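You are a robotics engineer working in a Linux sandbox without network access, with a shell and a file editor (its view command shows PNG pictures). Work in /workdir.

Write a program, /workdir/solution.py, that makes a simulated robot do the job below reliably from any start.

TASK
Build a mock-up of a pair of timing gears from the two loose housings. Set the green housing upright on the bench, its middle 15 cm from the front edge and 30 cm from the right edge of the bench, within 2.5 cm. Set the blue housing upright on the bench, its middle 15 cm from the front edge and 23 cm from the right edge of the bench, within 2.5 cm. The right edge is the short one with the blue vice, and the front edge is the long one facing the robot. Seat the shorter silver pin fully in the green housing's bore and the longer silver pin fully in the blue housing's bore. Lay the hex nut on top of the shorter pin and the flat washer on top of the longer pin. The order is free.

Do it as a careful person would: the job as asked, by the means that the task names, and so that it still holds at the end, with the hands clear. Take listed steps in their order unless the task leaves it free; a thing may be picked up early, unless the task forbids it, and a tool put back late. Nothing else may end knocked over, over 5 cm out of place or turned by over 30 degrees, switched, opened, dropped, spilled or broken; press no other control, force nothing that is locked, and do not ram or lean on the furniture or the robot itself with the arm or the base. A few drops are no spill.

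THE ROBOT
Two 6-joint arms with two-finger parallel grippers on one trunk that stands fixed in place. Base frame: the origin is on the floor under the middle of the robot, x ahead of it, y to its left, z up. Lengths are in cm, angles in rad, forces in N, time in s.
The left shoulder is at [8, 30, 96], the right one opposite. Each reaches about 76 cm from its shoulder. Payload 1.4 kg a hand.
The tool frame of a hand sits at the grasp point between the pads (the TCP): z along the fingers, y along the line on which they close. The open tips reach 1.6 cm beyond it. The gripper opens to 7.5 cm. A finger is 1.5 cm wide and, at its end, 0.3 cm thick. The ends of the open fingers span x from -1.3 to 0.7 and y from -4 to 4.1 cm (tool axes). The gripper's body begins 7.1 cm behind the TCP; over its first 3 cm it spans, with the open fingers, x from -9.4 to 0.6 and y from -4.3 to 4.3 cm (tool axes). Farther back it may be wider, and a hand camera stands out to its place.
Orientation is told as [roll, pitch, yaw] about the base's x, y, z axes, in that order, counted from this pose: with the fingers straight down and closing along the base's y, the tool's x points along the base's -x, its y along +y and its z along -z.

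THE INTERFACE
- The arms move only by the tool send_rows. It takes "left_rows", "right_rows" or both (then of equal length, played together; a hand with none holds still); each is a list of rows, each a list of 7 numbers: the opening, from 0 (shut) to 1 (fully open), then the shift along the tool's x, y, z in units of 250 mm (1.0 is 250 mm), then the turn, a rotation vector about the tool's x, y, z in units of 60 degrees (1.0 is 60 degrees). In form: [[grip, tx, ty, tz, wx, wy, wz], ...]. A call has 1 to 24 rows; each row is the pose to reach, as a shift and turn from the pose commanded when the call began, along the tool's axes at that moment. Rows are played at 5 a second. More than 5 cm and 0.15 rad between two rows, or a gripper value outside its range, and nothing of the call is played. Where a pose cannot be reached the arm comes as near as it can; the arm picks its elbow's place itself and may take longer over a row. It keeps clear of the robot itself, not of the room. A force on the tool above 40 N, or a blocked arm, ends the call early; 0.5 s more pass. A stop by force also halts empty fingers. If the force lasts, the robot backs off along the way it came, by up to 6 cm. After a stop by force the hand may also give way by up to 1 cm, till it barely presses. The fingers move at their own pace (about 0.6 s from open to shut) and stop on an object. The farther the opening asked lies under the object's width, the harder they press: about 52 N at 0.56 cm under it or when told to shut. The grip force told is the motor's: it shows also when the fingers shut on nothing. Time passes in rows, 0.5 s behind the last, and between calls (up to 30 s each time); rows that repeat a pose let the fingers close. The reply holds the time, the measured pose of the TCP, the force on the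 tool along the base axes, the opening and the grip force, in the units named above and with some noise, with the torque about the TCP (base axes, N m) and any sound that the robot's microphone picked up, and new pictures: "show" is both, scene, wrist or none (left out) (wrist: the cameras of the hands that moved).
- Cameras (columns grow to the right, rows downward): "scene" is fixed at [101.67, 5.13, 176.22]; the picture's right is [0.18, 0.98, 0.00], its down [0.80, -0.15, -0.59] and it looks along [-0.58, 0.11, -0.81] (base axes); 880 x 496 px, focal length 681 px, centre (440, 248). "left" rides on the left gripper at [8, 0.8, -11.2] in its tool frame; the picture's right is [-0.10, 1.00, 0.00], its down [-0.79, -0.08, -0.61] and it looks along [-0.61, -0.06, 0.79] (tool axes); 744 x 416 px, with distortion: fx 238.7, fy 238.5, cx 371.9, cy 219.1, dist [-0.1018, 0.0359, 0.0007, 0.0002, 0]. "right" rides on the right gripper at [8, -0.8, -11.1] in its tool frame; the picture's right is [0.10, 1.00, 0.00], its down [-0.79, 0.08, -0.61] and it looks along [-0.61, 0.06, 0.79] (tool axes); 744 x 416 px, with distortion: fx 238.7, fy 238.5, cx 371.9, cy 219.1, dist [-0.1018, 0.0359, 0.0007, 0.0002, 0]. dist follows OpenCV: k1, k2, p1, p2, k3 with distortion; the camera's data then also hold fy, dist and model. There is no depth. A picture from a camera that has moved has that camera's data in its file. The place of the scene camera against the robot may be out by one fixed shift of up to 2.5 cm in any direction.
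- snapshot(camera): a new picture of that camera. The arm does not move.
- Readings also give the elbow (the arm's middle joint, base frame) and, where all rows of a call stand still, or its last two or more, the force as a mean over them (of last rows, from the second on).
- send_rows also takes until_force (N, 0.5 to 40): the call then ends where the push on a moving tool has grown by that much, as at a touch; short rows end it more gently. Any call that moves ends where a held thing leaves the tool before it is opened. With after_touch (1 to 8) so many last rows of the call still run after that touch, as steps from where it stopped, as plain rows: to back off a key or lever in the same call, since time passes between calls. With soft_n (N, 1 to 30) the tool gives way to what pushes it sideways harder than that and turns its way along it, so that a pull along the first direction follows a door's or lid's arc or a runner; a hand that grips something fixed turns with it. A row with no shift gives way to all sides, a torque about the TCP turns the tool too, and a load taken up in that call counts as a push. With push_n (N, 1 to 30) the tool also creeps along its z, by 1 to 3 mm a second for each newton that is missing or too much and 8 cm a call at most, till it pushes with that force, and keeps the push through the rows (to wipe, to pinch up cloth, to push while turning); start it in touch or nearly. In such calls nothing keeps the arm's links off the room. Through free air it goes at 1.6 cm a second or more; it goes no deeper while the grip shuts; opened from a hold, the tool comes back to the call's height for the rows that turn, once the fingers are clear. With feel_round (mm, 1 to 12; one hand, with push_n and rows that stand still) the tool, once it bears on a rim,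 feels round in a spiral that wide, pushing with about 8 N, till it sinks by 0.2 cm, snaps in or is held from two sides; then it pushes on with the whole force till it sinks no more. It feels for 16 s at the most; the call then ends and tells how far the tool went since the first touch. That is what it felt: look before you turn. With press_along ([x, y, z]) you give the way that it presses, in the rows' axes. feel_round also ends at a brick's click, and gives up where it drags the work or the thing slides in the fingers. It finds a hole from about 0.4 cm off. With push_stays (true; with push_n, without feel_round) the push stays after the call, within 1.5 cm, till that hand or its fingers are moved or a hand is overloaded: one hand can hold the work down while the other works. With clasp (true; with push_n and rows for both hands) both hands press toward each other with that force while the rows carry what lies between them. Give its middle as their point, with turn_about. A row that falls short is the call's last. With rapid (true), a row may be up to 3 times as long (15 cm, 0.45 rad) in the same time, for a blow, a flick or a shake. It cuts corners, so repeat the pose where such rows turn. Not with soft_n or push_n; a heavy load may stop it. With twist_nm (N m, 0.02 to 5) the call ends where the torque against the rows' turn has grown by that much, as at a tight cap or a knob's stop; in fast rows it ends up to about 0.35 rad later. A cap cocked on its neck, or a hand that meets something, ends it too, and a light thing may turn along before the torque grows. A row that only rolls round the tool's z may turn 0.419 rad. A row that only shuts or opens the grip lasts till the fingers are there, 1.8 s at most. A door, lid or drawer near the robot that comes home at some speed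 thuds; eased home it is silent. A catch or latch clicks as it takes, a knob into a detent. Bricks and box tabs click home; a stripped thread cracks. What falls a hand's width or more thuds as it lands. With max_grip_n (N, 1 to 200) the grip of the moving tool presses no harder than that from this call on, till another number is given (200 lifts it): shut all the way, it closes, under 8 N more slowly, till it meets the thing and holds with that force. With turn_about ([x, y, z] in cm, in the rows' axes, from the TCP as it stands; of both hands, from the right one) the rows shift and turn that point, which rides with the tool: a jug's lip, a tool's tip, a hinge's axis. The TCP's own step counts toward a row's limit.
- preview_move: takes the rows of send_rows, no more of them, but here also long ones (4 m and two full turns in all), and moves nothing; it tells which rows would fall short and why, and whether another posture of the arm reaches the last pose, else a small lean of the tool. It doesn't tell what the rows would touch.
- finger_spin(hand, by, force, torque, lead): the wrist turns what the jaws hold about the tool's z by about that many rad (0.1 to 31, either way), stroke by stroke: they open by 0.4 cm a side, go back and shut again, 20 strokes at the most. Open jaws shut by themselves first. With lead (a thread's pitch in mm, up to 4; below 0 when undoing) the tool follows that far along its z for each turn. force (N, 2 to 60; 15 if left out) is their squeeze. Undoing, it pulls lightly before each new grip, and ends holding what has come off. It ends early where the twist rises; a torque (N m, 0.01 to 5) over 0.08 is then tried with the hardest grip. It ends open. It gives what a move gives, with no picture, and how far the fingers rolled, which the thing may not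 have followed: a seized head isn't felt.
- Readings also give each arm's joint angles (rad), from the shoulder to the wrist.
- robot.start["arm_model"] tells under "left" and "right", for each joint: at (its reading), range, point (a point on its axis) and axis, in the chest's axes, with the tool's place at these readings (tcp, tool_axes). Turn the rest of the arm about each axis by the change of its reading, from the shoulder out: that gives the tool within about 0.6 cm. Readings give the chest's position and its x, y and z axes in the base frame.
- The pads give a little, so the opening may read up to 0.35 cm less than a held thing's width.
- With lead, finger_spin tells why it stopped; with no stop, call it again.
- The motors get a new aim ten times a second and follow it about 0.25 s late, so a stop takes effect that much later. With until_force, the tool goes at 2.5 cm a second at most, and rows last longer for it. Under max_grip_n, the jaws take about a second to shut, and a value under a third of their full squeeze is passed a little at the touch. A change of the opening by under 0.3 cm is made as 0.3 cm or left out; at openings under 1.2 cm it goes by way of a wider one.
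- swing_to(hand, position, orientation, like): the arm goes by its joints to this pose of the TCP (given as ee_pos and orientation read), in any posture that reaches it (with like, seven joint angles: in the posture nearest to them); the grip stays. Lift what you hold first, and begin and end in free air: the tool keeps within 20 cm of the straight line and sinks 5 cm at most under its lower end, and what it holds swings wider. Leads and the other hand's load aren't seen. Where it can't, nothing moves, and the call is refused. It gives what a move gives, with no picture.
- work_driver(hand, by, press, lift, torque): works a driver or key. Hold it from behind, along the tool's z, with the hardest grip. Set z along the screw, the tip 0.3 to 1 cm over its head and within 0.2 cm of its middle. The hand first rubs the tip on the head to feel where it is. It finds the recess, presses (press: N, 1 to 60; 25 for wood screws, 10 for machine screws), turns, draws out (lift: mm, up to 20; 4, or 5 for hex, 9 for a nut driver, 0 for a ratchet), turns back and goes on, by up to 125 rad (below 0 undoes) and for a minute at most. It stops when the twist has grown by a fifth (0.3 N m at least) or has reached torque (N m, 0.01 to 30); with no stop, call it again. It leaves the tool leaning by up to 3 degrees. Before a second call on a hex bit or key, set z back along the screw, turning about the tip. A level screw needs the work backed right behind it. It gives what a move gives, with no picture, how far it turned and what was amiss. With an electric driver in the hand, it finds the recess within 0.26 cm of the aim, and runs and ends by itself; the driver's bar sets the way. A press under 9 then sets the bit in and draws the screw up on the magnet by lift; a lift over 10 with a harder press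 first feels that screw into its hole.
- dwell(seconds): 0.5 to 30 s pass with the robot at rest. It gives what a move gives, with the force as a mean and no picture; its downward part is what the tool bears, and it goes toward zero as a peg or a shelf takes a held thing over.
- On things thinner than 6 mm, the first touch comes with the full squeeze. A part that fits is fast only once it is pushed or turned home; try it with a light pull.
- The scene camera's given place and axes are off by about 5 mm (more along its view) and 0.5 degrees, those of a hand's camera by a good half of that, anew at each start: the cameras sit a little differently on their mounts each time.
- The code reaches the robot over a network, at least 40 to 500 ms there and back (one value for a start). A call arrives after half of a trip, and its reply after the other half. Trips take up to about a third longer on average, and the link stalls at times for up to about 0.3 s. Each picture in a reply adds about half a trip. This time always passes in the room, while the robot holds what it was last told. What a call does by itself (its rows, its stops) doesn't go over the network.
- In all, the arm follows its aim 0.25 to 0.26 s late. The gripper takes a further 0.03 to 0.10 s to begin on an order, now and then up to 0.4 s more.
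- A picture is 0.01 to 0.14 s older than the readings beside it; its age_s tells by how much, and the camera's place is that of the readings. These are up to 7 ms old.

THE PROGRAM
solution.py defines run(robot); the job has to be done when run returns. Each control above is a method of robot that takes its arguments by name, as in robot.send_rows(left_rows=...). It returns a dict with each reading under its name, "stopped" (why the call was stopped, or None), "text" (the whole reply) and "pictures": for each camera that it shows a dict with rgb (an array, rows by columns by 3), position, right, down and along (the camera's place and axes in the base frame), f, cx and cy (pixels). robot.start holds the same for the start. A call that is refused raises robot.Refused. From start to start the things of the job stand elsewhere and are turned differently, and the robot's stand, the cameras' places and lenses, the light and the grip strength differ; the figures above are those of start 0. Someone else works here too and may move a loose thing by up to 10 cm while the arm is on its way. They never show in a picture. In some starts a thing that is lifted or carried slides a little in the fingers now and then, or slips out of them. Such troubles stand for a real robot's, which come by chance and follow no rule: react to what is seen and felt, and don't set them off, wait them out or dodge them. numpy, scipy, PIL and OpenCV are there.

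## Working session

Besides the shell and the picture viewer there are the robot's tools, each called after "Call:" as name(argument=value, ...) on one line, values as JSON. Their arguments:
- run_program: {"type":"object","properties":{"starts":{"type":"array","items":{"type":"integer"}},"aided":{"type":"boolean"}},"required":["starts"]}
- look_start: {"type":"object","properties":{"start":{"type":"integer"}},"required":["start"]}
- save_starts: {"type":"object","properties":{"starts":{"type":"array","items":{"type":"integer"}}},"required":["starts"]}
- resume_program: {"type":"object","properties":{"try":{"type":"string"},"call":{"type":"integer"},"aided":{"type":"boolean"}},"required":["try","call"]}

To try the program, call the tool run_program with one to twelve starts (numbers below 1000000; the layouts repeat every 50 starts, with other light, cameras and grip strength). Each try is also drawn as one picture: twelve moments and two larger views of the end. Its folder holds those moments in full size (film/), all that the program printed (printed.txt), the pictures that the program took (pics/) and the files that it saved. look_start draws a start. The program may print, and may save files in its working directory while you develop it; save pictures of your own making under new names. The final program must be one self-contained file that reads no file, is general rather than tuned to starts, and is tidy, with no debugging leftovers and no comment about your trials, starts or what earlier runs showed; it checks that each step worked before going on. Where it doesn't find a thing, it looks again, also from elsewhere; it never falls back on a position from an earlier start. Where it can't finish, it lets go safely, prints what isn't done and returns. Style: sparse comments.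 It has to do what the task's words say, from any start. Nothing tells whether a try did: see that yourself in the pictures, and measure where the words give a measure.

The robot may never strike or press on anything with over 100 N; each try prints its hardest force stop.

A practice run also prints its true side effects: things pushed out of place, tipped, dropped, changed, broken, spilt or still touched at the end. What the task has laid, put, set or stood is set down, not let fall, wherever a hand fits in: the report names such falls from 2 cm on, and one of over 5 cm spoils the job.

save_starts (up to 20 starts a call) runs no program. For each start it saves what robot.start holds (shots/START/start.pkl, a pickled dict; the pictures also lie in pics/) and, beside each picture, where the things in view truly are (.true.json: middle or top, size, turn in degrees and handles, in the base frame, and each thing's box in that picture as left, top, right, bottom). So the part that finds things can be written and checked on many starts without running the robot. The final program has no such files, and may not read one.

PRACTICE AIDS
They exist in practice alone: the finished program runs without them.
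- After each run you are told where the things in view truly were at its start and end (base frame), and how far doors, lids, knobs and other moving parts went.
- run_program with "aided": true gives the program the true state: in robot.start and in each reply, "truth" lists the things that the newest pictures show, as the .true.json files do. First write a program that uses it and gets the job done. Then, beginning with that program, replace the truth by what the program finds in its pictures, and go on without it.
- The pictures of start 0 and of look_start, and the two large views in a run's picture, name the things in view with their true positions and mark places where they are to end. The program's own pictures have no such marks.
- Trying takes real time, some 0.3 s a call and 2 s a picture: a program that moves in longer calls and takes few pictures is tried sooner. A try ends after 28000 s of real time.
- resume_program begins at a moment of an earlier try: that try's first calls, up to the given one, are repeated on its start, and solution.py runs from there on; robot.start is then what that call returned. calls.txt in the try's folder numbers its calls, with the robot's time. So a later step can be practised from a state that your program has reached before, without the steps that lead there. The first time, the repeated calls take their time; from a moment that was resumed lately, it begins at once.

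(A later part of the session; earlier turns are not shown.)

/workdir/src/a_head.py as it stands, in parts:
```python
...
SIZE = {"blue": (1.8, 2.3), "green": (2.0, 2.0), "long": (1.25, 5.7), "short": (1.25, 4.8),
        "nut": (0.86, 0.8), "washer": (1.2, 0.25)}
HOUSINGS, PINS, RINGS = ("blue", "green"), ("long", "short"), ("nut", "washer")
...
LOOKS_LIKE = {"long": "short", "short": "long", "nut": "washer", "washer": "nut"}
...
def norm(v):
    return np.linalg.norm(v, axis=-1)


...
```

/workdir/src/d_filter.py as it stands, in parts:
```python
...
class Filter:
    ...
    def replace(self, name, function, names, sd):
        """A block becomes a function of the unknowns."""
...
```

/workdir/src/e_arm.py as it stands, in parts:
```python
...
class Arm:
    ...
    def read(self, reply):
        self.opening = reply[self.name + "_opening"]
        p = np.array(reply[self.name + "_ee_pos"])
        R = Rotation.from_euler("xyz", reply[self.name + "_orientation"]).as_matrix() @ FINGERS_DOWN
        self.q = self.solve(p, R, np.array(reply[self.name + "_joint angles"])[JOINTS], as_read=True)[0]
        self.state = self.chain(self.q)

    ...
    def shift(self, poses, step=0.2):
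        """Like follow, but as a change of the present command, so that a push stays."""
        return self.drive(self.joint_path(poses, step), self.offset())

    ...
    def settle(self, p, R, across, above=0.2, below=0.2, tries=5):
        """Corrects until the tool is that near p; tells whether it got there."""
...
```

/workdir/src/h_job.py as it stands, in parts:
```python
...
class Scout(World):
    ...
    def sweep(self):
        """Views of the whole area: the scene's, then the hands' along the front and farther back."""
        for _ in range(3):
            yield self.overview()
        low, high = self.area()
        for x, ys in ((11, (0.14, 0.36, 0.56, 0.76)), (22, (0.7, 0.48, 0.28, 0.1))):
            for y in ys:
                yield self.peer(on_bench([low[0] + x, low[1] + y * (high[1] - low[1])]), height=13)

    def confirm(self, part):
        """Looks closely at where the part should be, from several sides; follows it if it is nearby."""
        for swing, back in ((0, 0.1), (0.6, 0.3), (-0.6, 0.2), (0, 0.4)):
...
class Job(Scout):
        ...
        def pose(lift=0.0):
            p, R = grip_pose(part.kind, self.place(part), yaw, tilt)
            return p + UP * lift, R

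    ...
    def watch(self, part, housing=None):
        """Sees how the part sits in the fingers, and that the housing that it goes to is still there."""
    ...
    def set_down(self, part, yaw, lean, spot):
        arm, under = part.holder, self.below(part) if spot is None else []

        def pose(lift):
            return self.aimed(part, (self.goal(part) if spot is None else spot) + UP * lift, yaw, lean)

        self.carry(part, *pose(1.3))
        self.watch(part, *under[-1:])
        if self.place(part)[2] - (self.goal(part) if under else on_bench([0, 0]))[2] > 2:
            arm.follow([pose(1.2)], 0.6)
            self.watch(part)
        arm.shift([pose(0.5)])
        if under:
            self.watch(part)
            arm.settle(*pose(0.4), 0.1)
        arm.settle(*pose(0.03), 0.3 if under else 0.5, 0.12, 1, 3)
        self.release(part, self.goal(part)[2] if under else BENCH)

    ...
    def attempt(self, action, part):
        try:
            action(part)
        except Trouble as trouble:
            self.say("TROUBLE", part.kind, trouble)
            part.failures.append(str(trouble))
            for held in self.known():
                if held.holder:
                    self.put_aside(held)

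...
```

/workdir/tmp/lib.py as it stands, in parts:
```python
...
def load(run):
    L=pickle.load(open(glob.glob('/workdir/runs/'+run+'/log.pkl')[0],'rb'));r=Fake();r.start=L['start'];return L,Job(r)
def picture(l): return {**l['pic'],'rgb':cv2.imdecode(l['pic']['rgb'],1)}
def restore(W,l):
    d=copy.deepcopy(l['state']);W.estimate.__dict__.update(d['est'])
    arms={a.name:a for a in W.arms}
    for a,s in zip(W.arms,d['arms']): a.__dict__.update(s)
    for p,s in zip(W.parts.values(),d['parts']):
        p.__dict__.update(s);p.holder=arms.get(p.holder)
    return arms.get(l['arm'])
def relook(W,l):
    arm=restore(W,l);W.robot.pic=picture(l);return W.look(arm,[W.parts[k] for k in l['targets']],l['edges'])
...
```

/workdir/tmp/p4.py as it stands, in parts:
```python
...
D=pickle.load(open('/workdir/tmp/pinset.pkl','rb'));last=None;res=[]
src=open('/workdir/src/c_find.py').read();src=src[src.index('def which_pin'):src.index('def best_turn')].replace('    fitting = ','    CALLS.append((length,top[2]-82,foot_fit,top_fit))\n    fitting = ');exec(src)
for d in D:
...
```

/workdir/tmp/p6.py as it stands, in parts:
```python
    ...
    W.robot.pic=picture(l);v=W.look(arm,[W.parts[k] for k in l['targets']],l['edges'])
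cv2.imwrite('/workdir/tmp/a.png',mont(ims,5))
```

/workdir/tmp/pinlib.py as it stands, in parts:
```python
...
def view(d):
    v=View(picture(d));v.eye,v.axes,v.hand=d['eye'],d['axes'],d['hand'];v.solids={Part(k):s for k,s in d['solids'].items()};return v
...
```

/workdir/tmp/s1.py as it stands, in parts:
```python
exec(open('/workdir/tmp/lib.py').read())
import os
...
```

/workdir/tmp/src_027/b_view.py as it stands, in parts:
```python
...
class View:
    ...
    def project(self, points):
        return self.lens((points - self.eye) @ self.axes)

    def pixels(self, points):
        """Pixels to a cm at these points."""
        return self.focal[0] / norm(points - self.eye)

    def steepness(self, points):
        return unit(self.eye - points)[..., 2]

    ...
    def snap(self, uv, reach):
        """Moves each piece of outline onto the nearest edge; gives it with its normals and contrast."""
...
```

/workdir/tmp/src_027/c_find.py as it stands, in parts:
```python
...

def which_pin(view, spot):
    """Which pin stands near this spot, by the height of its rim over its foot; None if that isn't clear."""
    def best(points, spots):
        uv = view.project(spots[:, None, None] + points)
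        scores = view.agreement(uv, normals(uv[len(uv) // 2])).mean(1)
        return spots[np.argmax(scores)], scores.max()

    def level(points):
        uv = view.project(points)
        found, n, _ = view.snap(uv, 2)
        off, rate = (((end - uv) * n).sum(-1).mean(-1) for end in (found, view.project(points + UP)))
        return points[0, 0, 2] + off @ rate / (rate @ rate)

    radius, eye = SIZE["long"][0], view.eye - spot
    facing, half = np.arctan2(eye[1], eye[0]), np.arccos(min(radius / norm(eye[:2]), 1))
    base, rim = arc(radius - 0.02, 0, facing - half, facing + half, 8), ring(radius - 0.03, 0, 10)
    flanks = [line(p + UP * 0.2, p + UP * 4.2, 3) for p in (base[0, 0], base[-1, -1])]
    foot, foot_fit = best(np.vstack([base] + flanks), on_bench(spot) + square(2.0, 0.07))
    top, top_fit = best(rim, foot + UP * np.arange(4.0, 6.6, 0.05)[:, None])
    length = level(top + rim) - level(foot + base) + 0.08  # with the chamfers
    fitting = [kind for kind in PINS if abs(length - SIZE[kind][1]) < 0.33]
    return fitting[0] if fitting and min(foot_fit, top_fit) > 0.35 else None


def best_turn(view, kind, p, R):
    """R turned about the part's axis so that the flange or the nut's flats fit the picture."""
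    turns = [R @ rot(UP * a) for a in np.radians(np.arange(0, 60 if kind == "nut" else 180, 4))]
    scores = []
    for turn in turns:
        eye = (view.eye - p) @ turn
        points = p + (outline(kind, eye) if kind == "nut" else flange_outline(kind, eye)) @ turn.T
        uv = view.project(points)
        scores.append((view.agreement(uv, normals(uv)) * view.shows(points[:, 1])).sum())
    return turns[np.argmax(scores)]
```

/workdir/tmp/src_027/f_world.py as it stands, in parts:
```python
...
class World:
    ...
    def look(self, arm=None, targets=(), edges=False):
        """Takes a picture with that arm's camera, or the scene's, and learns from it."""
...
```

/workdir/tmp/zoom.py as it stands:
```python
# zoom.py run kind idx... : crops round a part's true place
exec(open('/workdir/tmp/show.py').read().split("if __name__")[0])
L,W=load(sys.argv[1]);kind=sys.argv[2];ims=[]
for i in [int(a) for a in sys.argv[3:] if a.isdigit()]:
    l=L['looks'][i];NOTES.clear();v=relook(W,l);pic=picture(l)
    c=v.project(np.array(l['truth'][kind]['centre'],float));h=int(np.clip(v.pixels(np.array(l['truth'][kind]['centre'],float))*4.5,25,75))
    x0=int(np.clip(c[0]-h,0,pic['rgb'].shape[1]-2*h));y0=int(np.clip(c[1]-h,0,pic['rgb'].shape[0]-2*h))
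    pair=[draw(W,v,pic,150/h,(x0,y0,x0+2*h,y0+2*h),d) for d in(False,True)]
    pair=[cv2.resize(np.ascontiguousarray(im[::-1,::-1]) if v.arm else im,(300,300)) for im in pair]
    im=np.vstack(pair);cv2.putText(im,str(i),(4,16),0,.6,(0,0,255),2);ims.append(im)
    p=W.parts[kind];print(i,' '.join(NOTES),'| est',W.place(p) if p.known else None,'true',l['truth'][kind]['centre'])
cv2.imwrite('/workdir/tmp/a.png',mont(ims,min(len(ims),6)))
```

View /workdir/runs/028_start21/film.png

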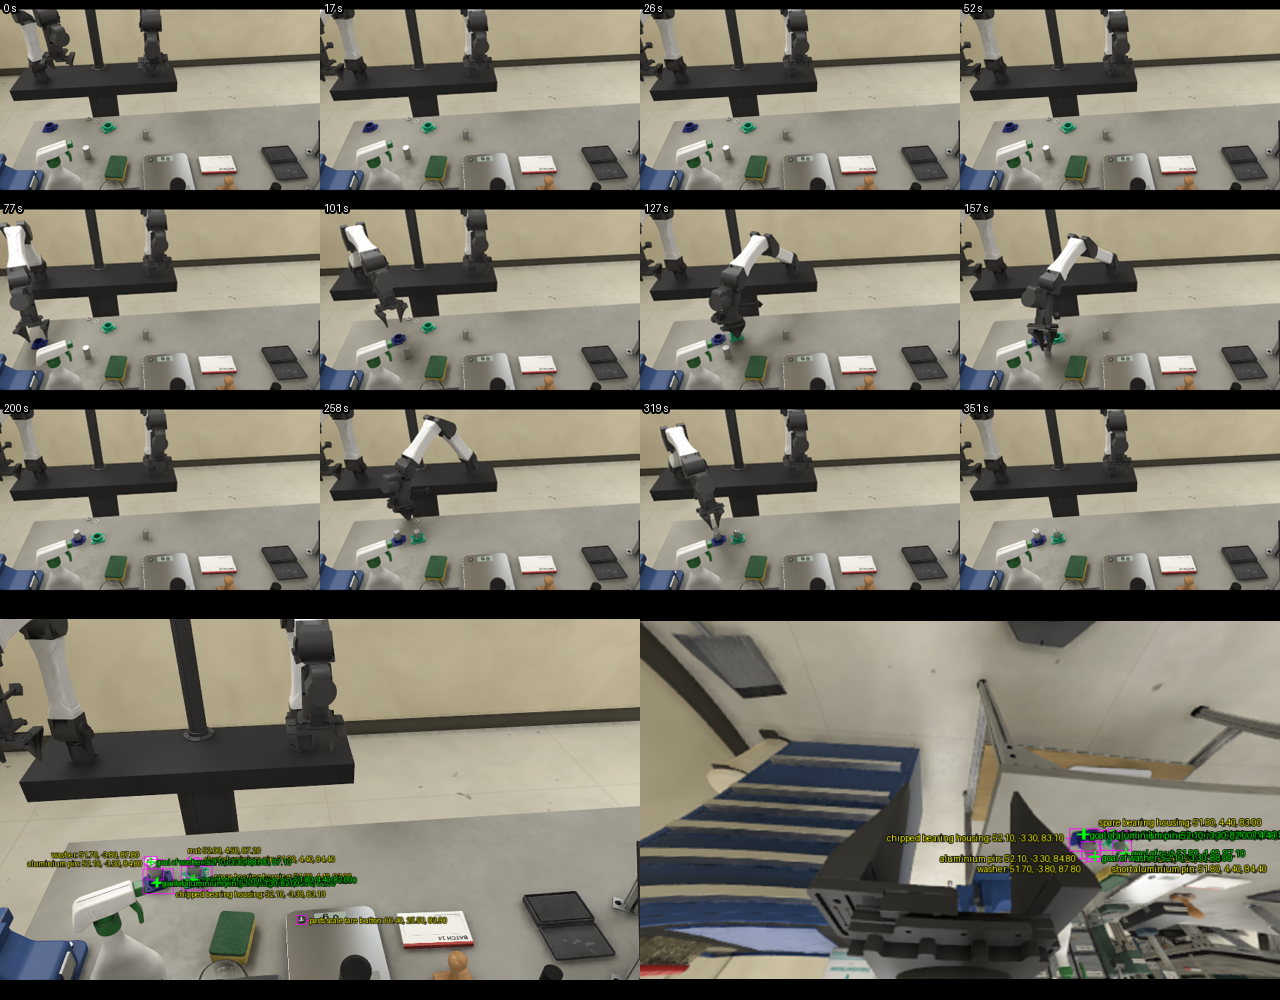

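```bash
cd /workdir; cat > tmp/wp.py <<'E'
exec(open('/workdir/tmp/lib.py').read())
import inspect
src=open('/workdir/src/c_find.py').read()
src=src[src.index('def which_pin'):src.index('def best_turn')].replace("    fitting = [","    print('  which',spot,'foot',foot,'%.2f'%foot_fit,'top %.2f'%top_fit,'len %.2f'%length,'eye',eye);DR.append((view,foot+base,top+rim))\n    fitting = [")
DR=[];exec(src)
L,W=load(sys.argv[1]);ims=[]
for k in map(int,sys.argv[2:]):
    print(k,L['looks'][k]['truth']['long']['centre'] if L['looks'][k]['truth'] else '');DR.clear();v=relook(W,L['looks'][k])
    if DR:
        v,b,t=DR[-1];c=v.project((b.mean((0,1))+t.mean((0,1)))/2).astype(int);im=picture(L['looks'][k])['rgb']
        im=cv2.copyMakeBorder(im,60,60,60,60,cv2.BORDER_CONSTANT)[c[1]:c[1]+120,c[0]:c[0]+120];im=cv2.resize(im,None,fx=3,fy=3,interpolation=cv2.INTER_CUBIC);im2=im.copy()
        for p in np.vstack([v.project(b).reshape(-1,2),v.project(t).reshape(-1,2)]): cv2.circle(im2,tuple(((p-c+60.5)*3).astype(int)),1,(255,0,0),-1)
        ims.append(np.vstack([im,im2]))
cv2.imwrite('/workdir/tmp/a.png',np.hstack(ims)[...,::-1])
E
python3 tmp/wp.py 028_start31 9 10 11 12
```

```text
9 [60.9, -8.5, 84.8]
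  which [61.75 -8.81 82.  ] foot [61.78 -8.85 82.  ] 0.79 top 0.34 len 5.99 eye [-17.24  -7.23  15.57]
10 [60.9, -8.5, 84.8]
  which [61.39 -8.49 82.  ] foot [61.42 -8.53 82.  ] 0.87 top 0.83 len 6.09 eye [-10.34 -15.92  15.45]
11 [60.9, -8.5, 84.8]
  which [62.5  -9.49 82.  ] foot [62.11 -9.46 82.  ] 0.89 top 0.77 len 6.25 eye [-20.16   4.84  14.61]
12 [60.9, -8.5, 84.8]
  which [61.61 -8.83 82.  ] foot [61.57 -8.94 82.  ] 0.79 top 0.48 len 6.13 eye [-15.86  -6.23  16.14]
```

View /workdir/tmp/a.png

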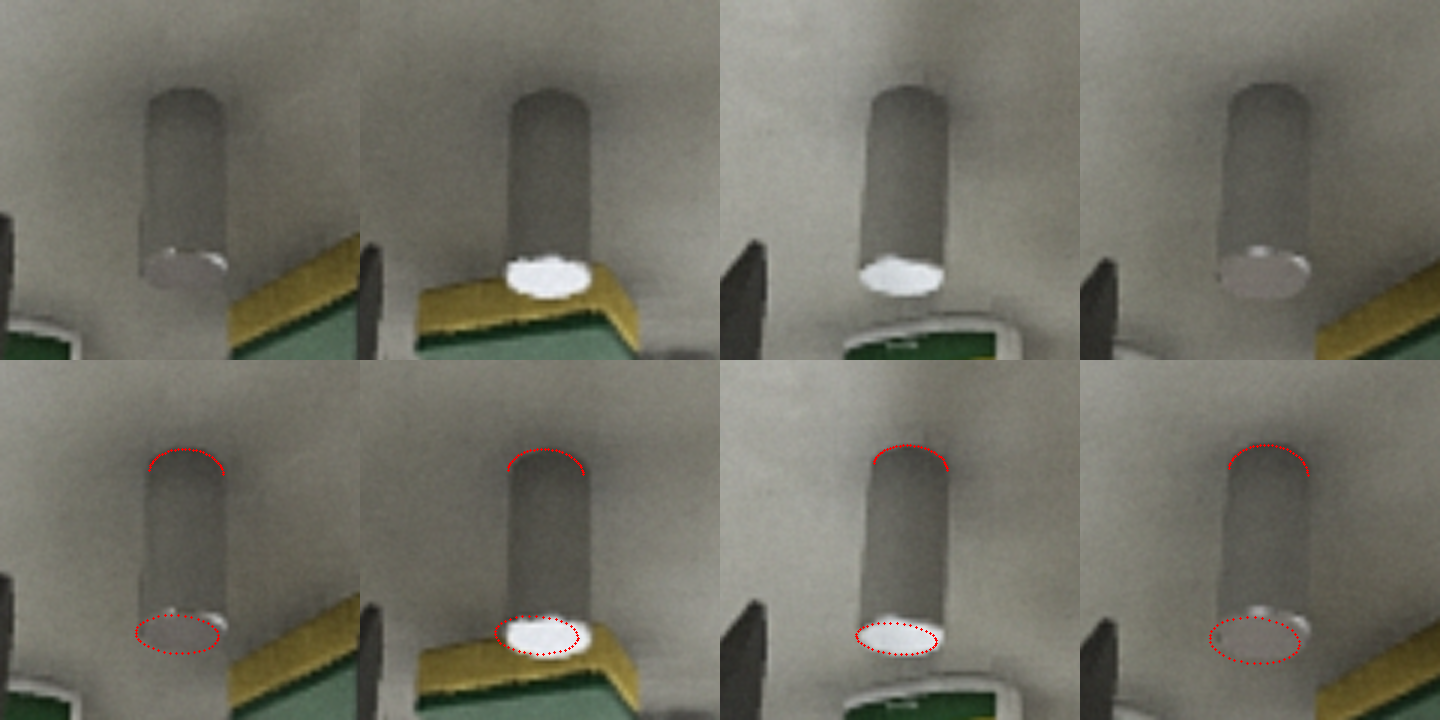

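```bash
cd /workdir; cat tmp/pinset.py tmp/pinlib.py | head -70; ls -la tmp/*.pkl; df -h . | tail -1
```

```text
# collects hand views of pins standing free on the bench
exec(open('/workdir/tmp/lib.py').read())
import os
out=[]
for run in sorted(os.listdir('/workdir/runs')):
    if run[:3] not in('016','017','019','024','025') or not os.path.exists('/workdir/runs/'+run+'/log.pkl'): continue
    L,W=load(run)
    for i,l in enumerate(L['looks']):
        if not l['arm']: continue
        for k in PINS:
            T=l['truth'].get(k)
            if k not in l['targets'] or not T: continue
            c=np.array(T['centre'],float)
            if abs(c[2]-82-SIZE[k][1]/2)>.1 or any(norm(c[:2]-l['truth'][h]['centre'][:2])<1 for h in HOUSINGS): continue
            st=[p for p in l['state']['parts'] if p['kind']==k][0]
            if st['holder']: continue
            arm=restore(W,l);x=W.estimate.x
            est=W.place(W.parts[k])
            true=min(PINS,key=lambda j:norm(np.array(l['truth'][j]['centre'][:2])-est[:2]))
            if norm(np.array(l['truth'][true]['centre'][:2])-est[:2])>3: continue
            v=relook(W,l)
            out.append(dict(run=run,i=i,kind=k,true=true,pic=l['pic'],eye=v.eye,axes=v.axes,hand=v.hand,foot=W.place(W.parts[k]),seen=W.parts[k] in v.seen,named=st['named'],
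                 solids={p.kind:s for p,s in v.solids.items() if p.kind!=k}))
pickle.dump(out,open('/workdir/tmp/pinset.pkl','wb'));print(len(out))
exec(open('/workdir/tmp/lib.py').read());sys.path.insert(0,'/workdir/tmp');from mont import mont
D=pickle.load(open('/workdir/tmp/pinset.pkl','rb'))
def view(d):
    v=View(picture(d));v.eye,v.axes,v.hand=d['eye'],d['axes'],d['hand'];v.solids={Part(k):s for k,s in d['solids'].items()};return v
def crop(d,v,S=150):
    c=d['foot']+UP*2.6;u=v.project(c);h=int(np.clip(v.pixels(c)*4,20,90));im=picture(d)['rgb']
    x0=int(np.clip(u[0]-h,0,im.shape[1]-2*h));y0=int(np.clip(u[1]-h,0,im.shape[0]-2*h))
    return np.ascontiguousarray(cv2.resize(im[y0:y0+2*h,x0:x0+2*h,::-1],(S,S),interpolation=cv2.INTER_CUBIC)[::-1,::-1])
-rw-r--r-- 1 agent agent     32262 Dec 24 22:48 tmp/cal.pkl
-rw-r--r-- 1 agent agent    252222 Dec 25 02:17 tmp/cmd_013_start0.pkl
-rw-r--r-- 1 agent agent    365916 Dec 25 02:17 tmp/cmd_013_start6.pkl
-rw-r--r-- 1 agent agent    672162 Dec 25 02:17 tmp/cmd_014_start0.pkl
-rw-r--r-- 1 agent agent    493395 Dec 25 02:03 tmp/cmd_015_start1.pkl
-rw-r--r-- 1 agent agent    410870 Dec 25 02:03 tmp/cmd_015_start2.pkl
-rw-r--r-- 1 agent agent    469248 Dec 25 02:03 tmp/cmd_015_start4.pkl
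-rw-r--r-- 1 agent agent    387478 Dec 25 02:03 tmp/cmd_015_start5.pkl
-rw-r--r-- 1 agent agent    278564 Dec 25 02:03 tmp/cmd_015_start6.pkl
-rw-r--r-- 1 agent agent    400446 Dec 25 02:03 tmp/cmd_015_start7.pkl
-rw-r--r-- 1 agent agent    397319 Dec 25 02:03 tmp/cmd_015_start8.pkl
-rw-r--r-- 1 agent agent    421704 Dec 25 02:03 tmp/cmd_015_start9.pkl
-rw-r--r-- 1 agent agent    356071 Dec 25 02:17 tmp/cmd_016_start10.pkl
-rw-r--r-- 1 agent agent    282446 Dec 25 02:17 tmp/cmd_016_start11.pkl
-rw-r--r-- 1 agent agent    258512 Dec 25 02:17 tmp/cmd_016_start12.pkl
-rw-r--r-- 1 agent agent    256528 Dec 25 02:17 tmp/cmd_016_start4.pkl
-rw-r--r-- 1 agent agent 148749770 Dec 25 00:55 tmp/feat.pkl
-rw-r--r-- 1 agent agent 130984696 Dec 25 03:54 tmp/pinset.pkl
-rw-r--r-- 1 agent agent   3621610 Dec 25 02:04 tmp/rows.pkl
-rw-r--r-- 1 agent agent     48211 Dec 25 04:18 tmp/s1.pkl
/dev/vda        252G  9.7G   72G  12% /
```

```bash
cd /workdir; cat > tmp/wp2.py <<'E'
exec(open('/workdir/tmp/lib.py').read())
import os
src=open('/workdir/src/c_find.py').read()
src=src[src.index('def which_pin'):src.index('def best_turn')].replace("    fitting = [","""    F=foot+np.vstack(flanks);uv=view.project(F);found,n,_=view.snap(uv,2.5)
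    wid=norm(found[:3].mean(1)-found[3:].mean(1)).mean()/norm(uv[:3].mean(1)-uv[3:].mean(1)).mean()
    DR.append((foot,length,wid,foot_fit,top_fit,view.steepness(foot),view.pixels(foot)))
    fitting = [""")
DR=[];exec(src)
out=[]
for run in sorted(os.listdir('/workdir/runs')):
    if run[:3] not in('016','017','019','024','025','026','027','028') or not os.path.exists('/workdir/runs/'+run+'/log.pkl'): continue
    L,W=load(run)
    for i,l in enumerate(L['looks']):
        if not l['arm'] or len(l['truth'])<6: continue
        for k in PINS:
            st=[p for p in l['state']['parts'] if p['kind']==k][0]
            if k not in l['targets'] or st['holder'] or st.get('named'): continue
            arm=restore(W,l)
            for p in W.parts.values():
                p.__dict__.setdefault('failures',[])
            W.parts[LOOKS_LIKE[k]].sure=False;W.robot.pic=picture(l);DR.clear()
            W.look(arm,[W.parts[k]],l['edges'])
            if not DR: continue
            d=DR[0];true=min(PINS,key=lambda j:norm(np.array(l['truth'][j]['centre'][:2])-d[0][:2]))
            if norm(np.array(l['truth'][true]['centre'][:2])-d[0][:2])>3.5: true='none'
            out.append((run,i,k,true,*d[1:]))
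pickle.dump(out,open('/workdir/tmp/wp2.pkl','wb'));print(len(out))
E
python3 tmp/wp2.py; python3 - <<'E'
import pickle,numpy as np
D=pickle.load(open('/workdir/tmp/wp2.pkl','rb'))
for kind,L in(('long',5.7),('short',4.8)):
    d=[x for x in D if x[3]==kind];A=np.array([x[4:] for x in d]);ok=np.minimum(A[:,2],A[:,3])>.35
    print(kind,len(d),ok.sum(),'wid',A[ok,1].mean(),A[ok,1].std())
    for e in(0,.3,.5,.7,1):
        v=A[ok,0]/(A[ok,1]/np.median(A[ok,1]))**e;print('  e',e,'mean %.2f sd %.3f'%(v.mean(),v.std()),np.sort(v)[:4].round(2),np.sort(v)[-4:].round(2))
    print('  bad fits',[(x[0],x[1],round(x[4],2),round(x[6],2),round(x[7],2)) for x,o in zip(d,ok) if not o])
print([(x[0],x[1],round(x[4],2),round(x[6],2),round(x[7],2)) for x in D if x[3]=='none'])
E
```

```text
178
long 92 90 wid 1.0130471003258565 0.021763798898409
  e 0 mean 5.73 sd 0.136 [5.39 5.43 5.45 5.46] [6.09 6.09 6.13 6.25]
  e 0.3 mean 5.73 sd 0.115 [5.46 5.51 5.52 5.53] [6.01 6.06 6.11 6.13]
  e 0.5 mean 5.73 sd 0.106 [5.5  5.56 5.56 5.56] [5.98 6.   6.02 6.15]
  e 0.7 mean 5.73 sd 0.103 [5.51 5.55 5.58 5.58] [5.93 5.95 5.96 6.17]
  e 1 mean 5.73 sd 0.108 [5.44 5.54 5.57 5.57] [5.88 5.93 5.97 6.21]
  bad fits [('028_start25', 9, np.float64(5.61), np.float64(0.77), np.float64(0.33)), ('028_start31', 9, np.float64(5.99), np.float64(0.79), np.float64(0.34))]
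short 86 86 wid 1.0055587258676015 0.02078196082727333
  e 0 mean 4.79 sd 0.100 [4.33 4.59 4.64 4.66] [4.96 5.   5.01 5.13]
  e 0.3 mean 4.79 sd 0.087 [4.4  4.62 4.65 4.65] [4.92 4.94 5.01 5.07]
  e 0.5 mean 4.80 sd 0.083 [4.44 4.61 4.63 4.65] [4.92 4.93 5.02 5.04]
  e 0.7 mean 4.80 sd 0.085 [4.49 4.58 4.65 4.65] [4.95 4.97 5.   5.02]
  e 1 mean 4.80 sd 0.095 [4.53 4.56 4.64 4.65] [4.98 5.02 5.03 5.06]
  bad fits []
[]
```

```bash
cd /workdir; python3 - <<'E'
def sub(f,a,b):
    t=open(f).read(); assert t.count(a)==1,(f,a,t.count(a)); open(f,'w').write(t.replace(a,b))
sub('src/c_find.py','''    fitting = [kind for kind in PINS if abs(length - SIZE[kind][1]) < 0.33]
    return fitting[0] if fitting and min(foot_fit, top_fit) > 0.35 else None
''','''    excess = length - (SIZE["long"][1] + SIZE["short"][1]) / 2
    if 0.17 < abs(excess) < 1.2 and min(foot_fit, top_fit) > 0.35:
        return "long" if excess > 0 else "short"
    return None
''')
E
python3 tmp/t1.py 028_start21 192 209 washer; python3 tmp/zoom.py 028_start21 washer 54 55 56 57 60; grep -h "washer" runs/02[5-8]_*/printed.txt | grep -o "nut [0-9.]* z.*" | awk '{print $5}' | sort | uniq -c
```

```text
192 tip z 0.30 cmd-act [-0.12 -0.16 -0.63] F [-5.3 -3.7  1.1] open 2.25 20.6 est in tool [ 0.   -0.05  2.  ] T [40.   2.7 82.1] E [38.28  3.21 82.  ] (0, -178.0)
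193 tip z 1.49 cmd-act [0.16 0.17 0.9 ] F [ 0.1  0.  -1.8] open 2.25 20.5 est in tool [ 0.06 -0.13  3.19] T [39.9  2.6 83.2] E [38.28  3.21 82.  ] (1, -178.0)
194 tip z 1.70 cmd-act [0.13 0.15 1.  ] F [-0.3  0.5 -2. ] open 2.25 20.2 est in tool [ 0.12 -0.12  3.39] T [39.9  2.7 83.4] E [38.28  3.21 82.  ] (1, -178.0)
195 tip z 1.59 cmd-act [ 0.24 -0.18  0.6 ] F [ 5.1  3.4 -0.5] open 2.25 20.5 est in tool [3.93 7.21 2.09] T [47.2 -1.  83.6] E [38.28  3.21 82.  ] (9, 172.0)
196 tip z 7.25 cmd-act [0.18 0.02 0.86] F [-0.4 -0.6 -1.1] open 2.25 20.5 est in tool [5.63 7.36 7.51] T [47.1 -1.1 89.3] E [38.28  3.21 82.  ] (9, 172.0)
197 tip z 6.89 cmd-act [ 0.25 -0.08 -0.3 ] F [-4.8 -2.8 -0.2] open 2.25 20.2 est in tool [ 8.96 11.03  5.44] T [51.4 -3.4 89.2] E [38.28  3.21 82.  ] (14, 167.0)
199 tip z 7.08 cmd-act [ 0.15 -0.12  0.5 ] F [5.2 3.9 0.6] open 2.25 20.7 est in tool [0.43 0.46 1.73] T [52.1 -3.5 89.1] E [50.05 -2.65 89.03] (16, 166.0)
201 tip z 6.51 cmd-act [-0.23  0.04 -0.8 ] F [1.3 0.1 1.3] open 2.25 20.1 est in tool [-0.59 -0.17  1.6 ] T [51.9 -3.7 88.6] E [50.74 -2.78 89.  ] (15, 166.0)
202 tip z 6.13 cmd-act [-0.13  0.1  -0.37] F [-0.5 -0.3  0.1] open 2.25 20.5 est in tool [-0.56 -0.19  1.16] T [52.1 -3.6 88.2] E [50.74 -2.78 89.  ] (15, 166.0)
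203 tip z 6.23 cmd-act [-0.05  0.17  1.08] F [ 2.   2.1 -1.3] open 2.25 20.3 est in tool [-0.79 -0.18  1.37] T [51.8 -3.8 88.2] E [50.74 -2.78 89.  ] (14, 166.0)
204 tip z 7.04 cmd-act [0.01 0.18 0.58] F [ 6.1  2.6 -0.2] open 2.25 20.6 est in tool [-0.12 -0.22  1.98] T [52.2 -3.6 89.1] E [50.74 -2.78 89.  ] (16, 166.0)
205 tip z 6.32 cmd-act [-0.15  0.01 -0.52] F [-3.6 -1.9 -0.3] open 2.25 20.5 est in tool [-0.73 -0.17  1.44] T [51.9 -3.8 88.4] E [50.74 -2.78 89.  ] (15, 166.0)
206 tip z 6.34 cmd-act [-0.12  0.14 -0.66] F [-0.7 -0.5  1. ] open 2.25 20.4 est in tool [-0.48 -0.25  1.37] T [52.1 -3.6 88.5] E [50.74 -2.78 89.  ] (15, 166.0)
207 tip z 5.95 cmd-act [-0.04  0.07 -0.5 ] F [-4.5 -3.3 -1. ] open 2.25 20.3 est in tool [-1.01 -0.12  1.16] T [51.7 -3.8 88. ] E [50.74 -2.78 89.  ] (14, 166.0)
208 tip z 5.98 cmd-act [-0.06  0.11 -0.53] F [ 0.1 -0.5 -0.2] open 3.95 0.0 est in tool [-1.01 -0.08  1.19] T [51.7 -3.8 87.8] E [50.74 -2.78 89.  ] (0, 167.0)
209 tip z 10.09 cmd-act [ 0.08 -0.03  1.05] F [ 0.1  0.  -2.2] open 3.95 0.0 est in tool [ 0.12 -0.05  5.17] T [51.7 -3.8 87.8] E [50.74 -2.78 89.  ] (0, 167.0)
54 bl 0.80/0.5 lo 0.69/0.6 wa 0.88/0.7 | est [38.28  3.21 82.  ] true [40.0, 2.6, 82.1]
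55 bl 0.86/0.5 gr 0.83/0.1 lo 0.67/0.6 sh 0.55/1.1 nu 0.61/1.3 wa 0.64/0.6 | est [50.05 -2.65 89.03] true [51.4, -3.4, 89.2]
56 bl 0.82/0.6 gr 0.88/0.6 lo 0.66/0.8 sh 0.60/1.3 nu 0.60/1.1 wa 0.71/0.4 | est [50.74 -2.78 89.  ] true [52.1, -3.5, 89.1]
57 bl 0.82/0.2 gr 0.86/0.8 sh 0.46/1.9 nu 0.72/0.5 wa 0.73/0.3 | est [50.25 -3.11 87.7 ] true [51.7, -3.8, 87.8]
60 bl 0.78/0.4 gr 0.82/0.1 wa 0.73/1.6 edges [-0.13  0.2 ] [3 1] | est [50.27 -3.1  87.7 ] true [51.7, -3.8, 87.8]
     19 0.1
     17 0.2
      5 0.3
      5 0.4
      1 0.5
      1 0.6
```

View /workdir/tmp/a.png

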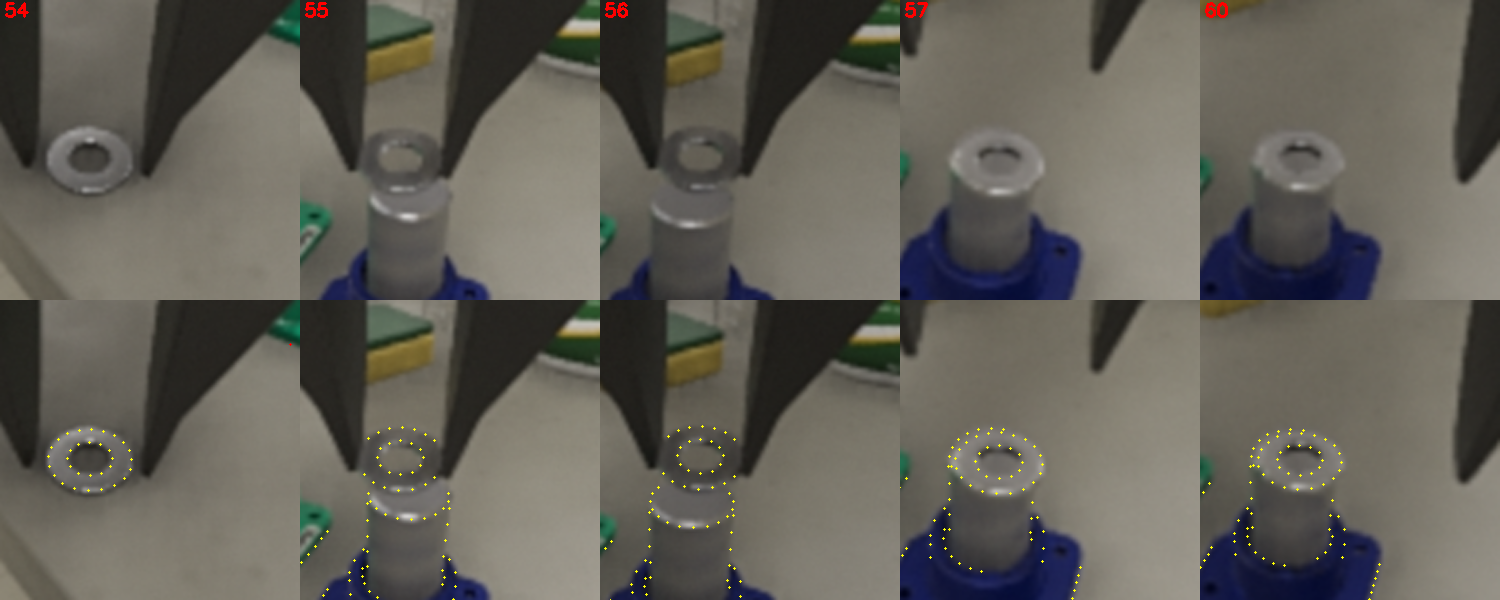

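```bash
cd /workdir; python3 - <<'E'
import glob,re,numpy as np
out=[]
for f in sorted(glob.glob('runs/02[5-8]_*/out.txt')):
    kind=None
    for l in open(f):
        m=re.match(r'\d+ plan (\w+) (\S+)',l)
        if m: kind=m.group(1)
        m=re.match(r'\d+ down \[(.*?)\] \| T \[(.*?)\] z(\S+)',l)
        if m and kind in('nut','washer'):
            e=np.array(m.group(1).split(),float);t=np.array(m.group(2).split(),float)
            out.append((kind,np.hypot(*e[:2]),e[2],np.hypot(*t),float(m.group(3))-(4.8 if kind=='nut' else 5.7),f[5:-8]))
for k in('nut','washer'):
    A=np.array([o[1:5] for o in out if o[0]==k]);print(k,len(A),np.percentile(A,[0,10,50,90,100],axis=0).round(2).T)
print([(o[0],o[5],round(o[1],2),round(o[3],2)) for o in out if o[1]>.27 or o[3]>.35])
E
python3 - <<'E'
def sub(f,a,b):
    t=open(f).read(); assert t.count(a)==1,(f,a,t.count(a)); open(f,'w').write(t.replace(a,b))
sub('/workdir/src/h_job.py','''        arm.shift([pose(0.5)])
        if under:
            self.watch(part)
            arm.settle(*pose(0.4), 0.1)
        arm.settle(*pose(0.03), 0.3 if under else 0.5, 0.12, 1, 3)
''','''        for _ in range(3):
            arm.shift([pose(0.5)])
            if under:
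                self.watch(part)
                arm.settle(*pose(0.4), 0.1)
            arm.settle(*pose(0.03), 0.3 if under else 0.5, 0.12, 1, 3)
            if not under or norm((pose(0)[0] - arm.pose()[0])[:2]) < 0.3:
                break
''')
E
cd /workdir; ./build.sh dev
```

```text
nut 48 [[ 0.02  0.05  0.11  0.23  0.32]
 [-0.04  0.01  0.08  0.14  0.16]
 [ 0.    0.    0.14  0.32  0.36]
 [ 0.    0.    0.    0.1   0.2 ]]
washer 48 [[0.02 0.05 0.14 0.24 0.34]
 [0.06 0.11 0.24 0.37 0.45]
 [0.   0.1  0.2  0.37 0.64]
 [0.08 0.08 0.18 0.38 0.58]]
[('washer', '025_start109', np.float64(0.24), np.float64(0.41)), ('washer', '025_start110', np.float64(0.06), np.float64(0.36)), ('nut', '025_start111', np.float64(0.32), np.float64(0.2)), ('nut', '026_start109', np.float64(0.18), np.float64(0.36)), ('nut', '027_start119', np.float64(0.26), np.float64(0.36)), ('washer', '027_start151', np.float64(0.29), np.float64(0.45)), ('washer', '027_start160', np.float64(0.2), np.float64(0.5)), ('washer', '027_start161', np.float64(0.13), np.float64(0.4)), ('washer', '028_start21', np.float64(0.34), np.float64(0.64)), ('nut', '028_start23', np.float64(0.29), np.float64(0.32)), ('washer', '028_start30', np.float64(0.31), np.float64(0.1))]
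```

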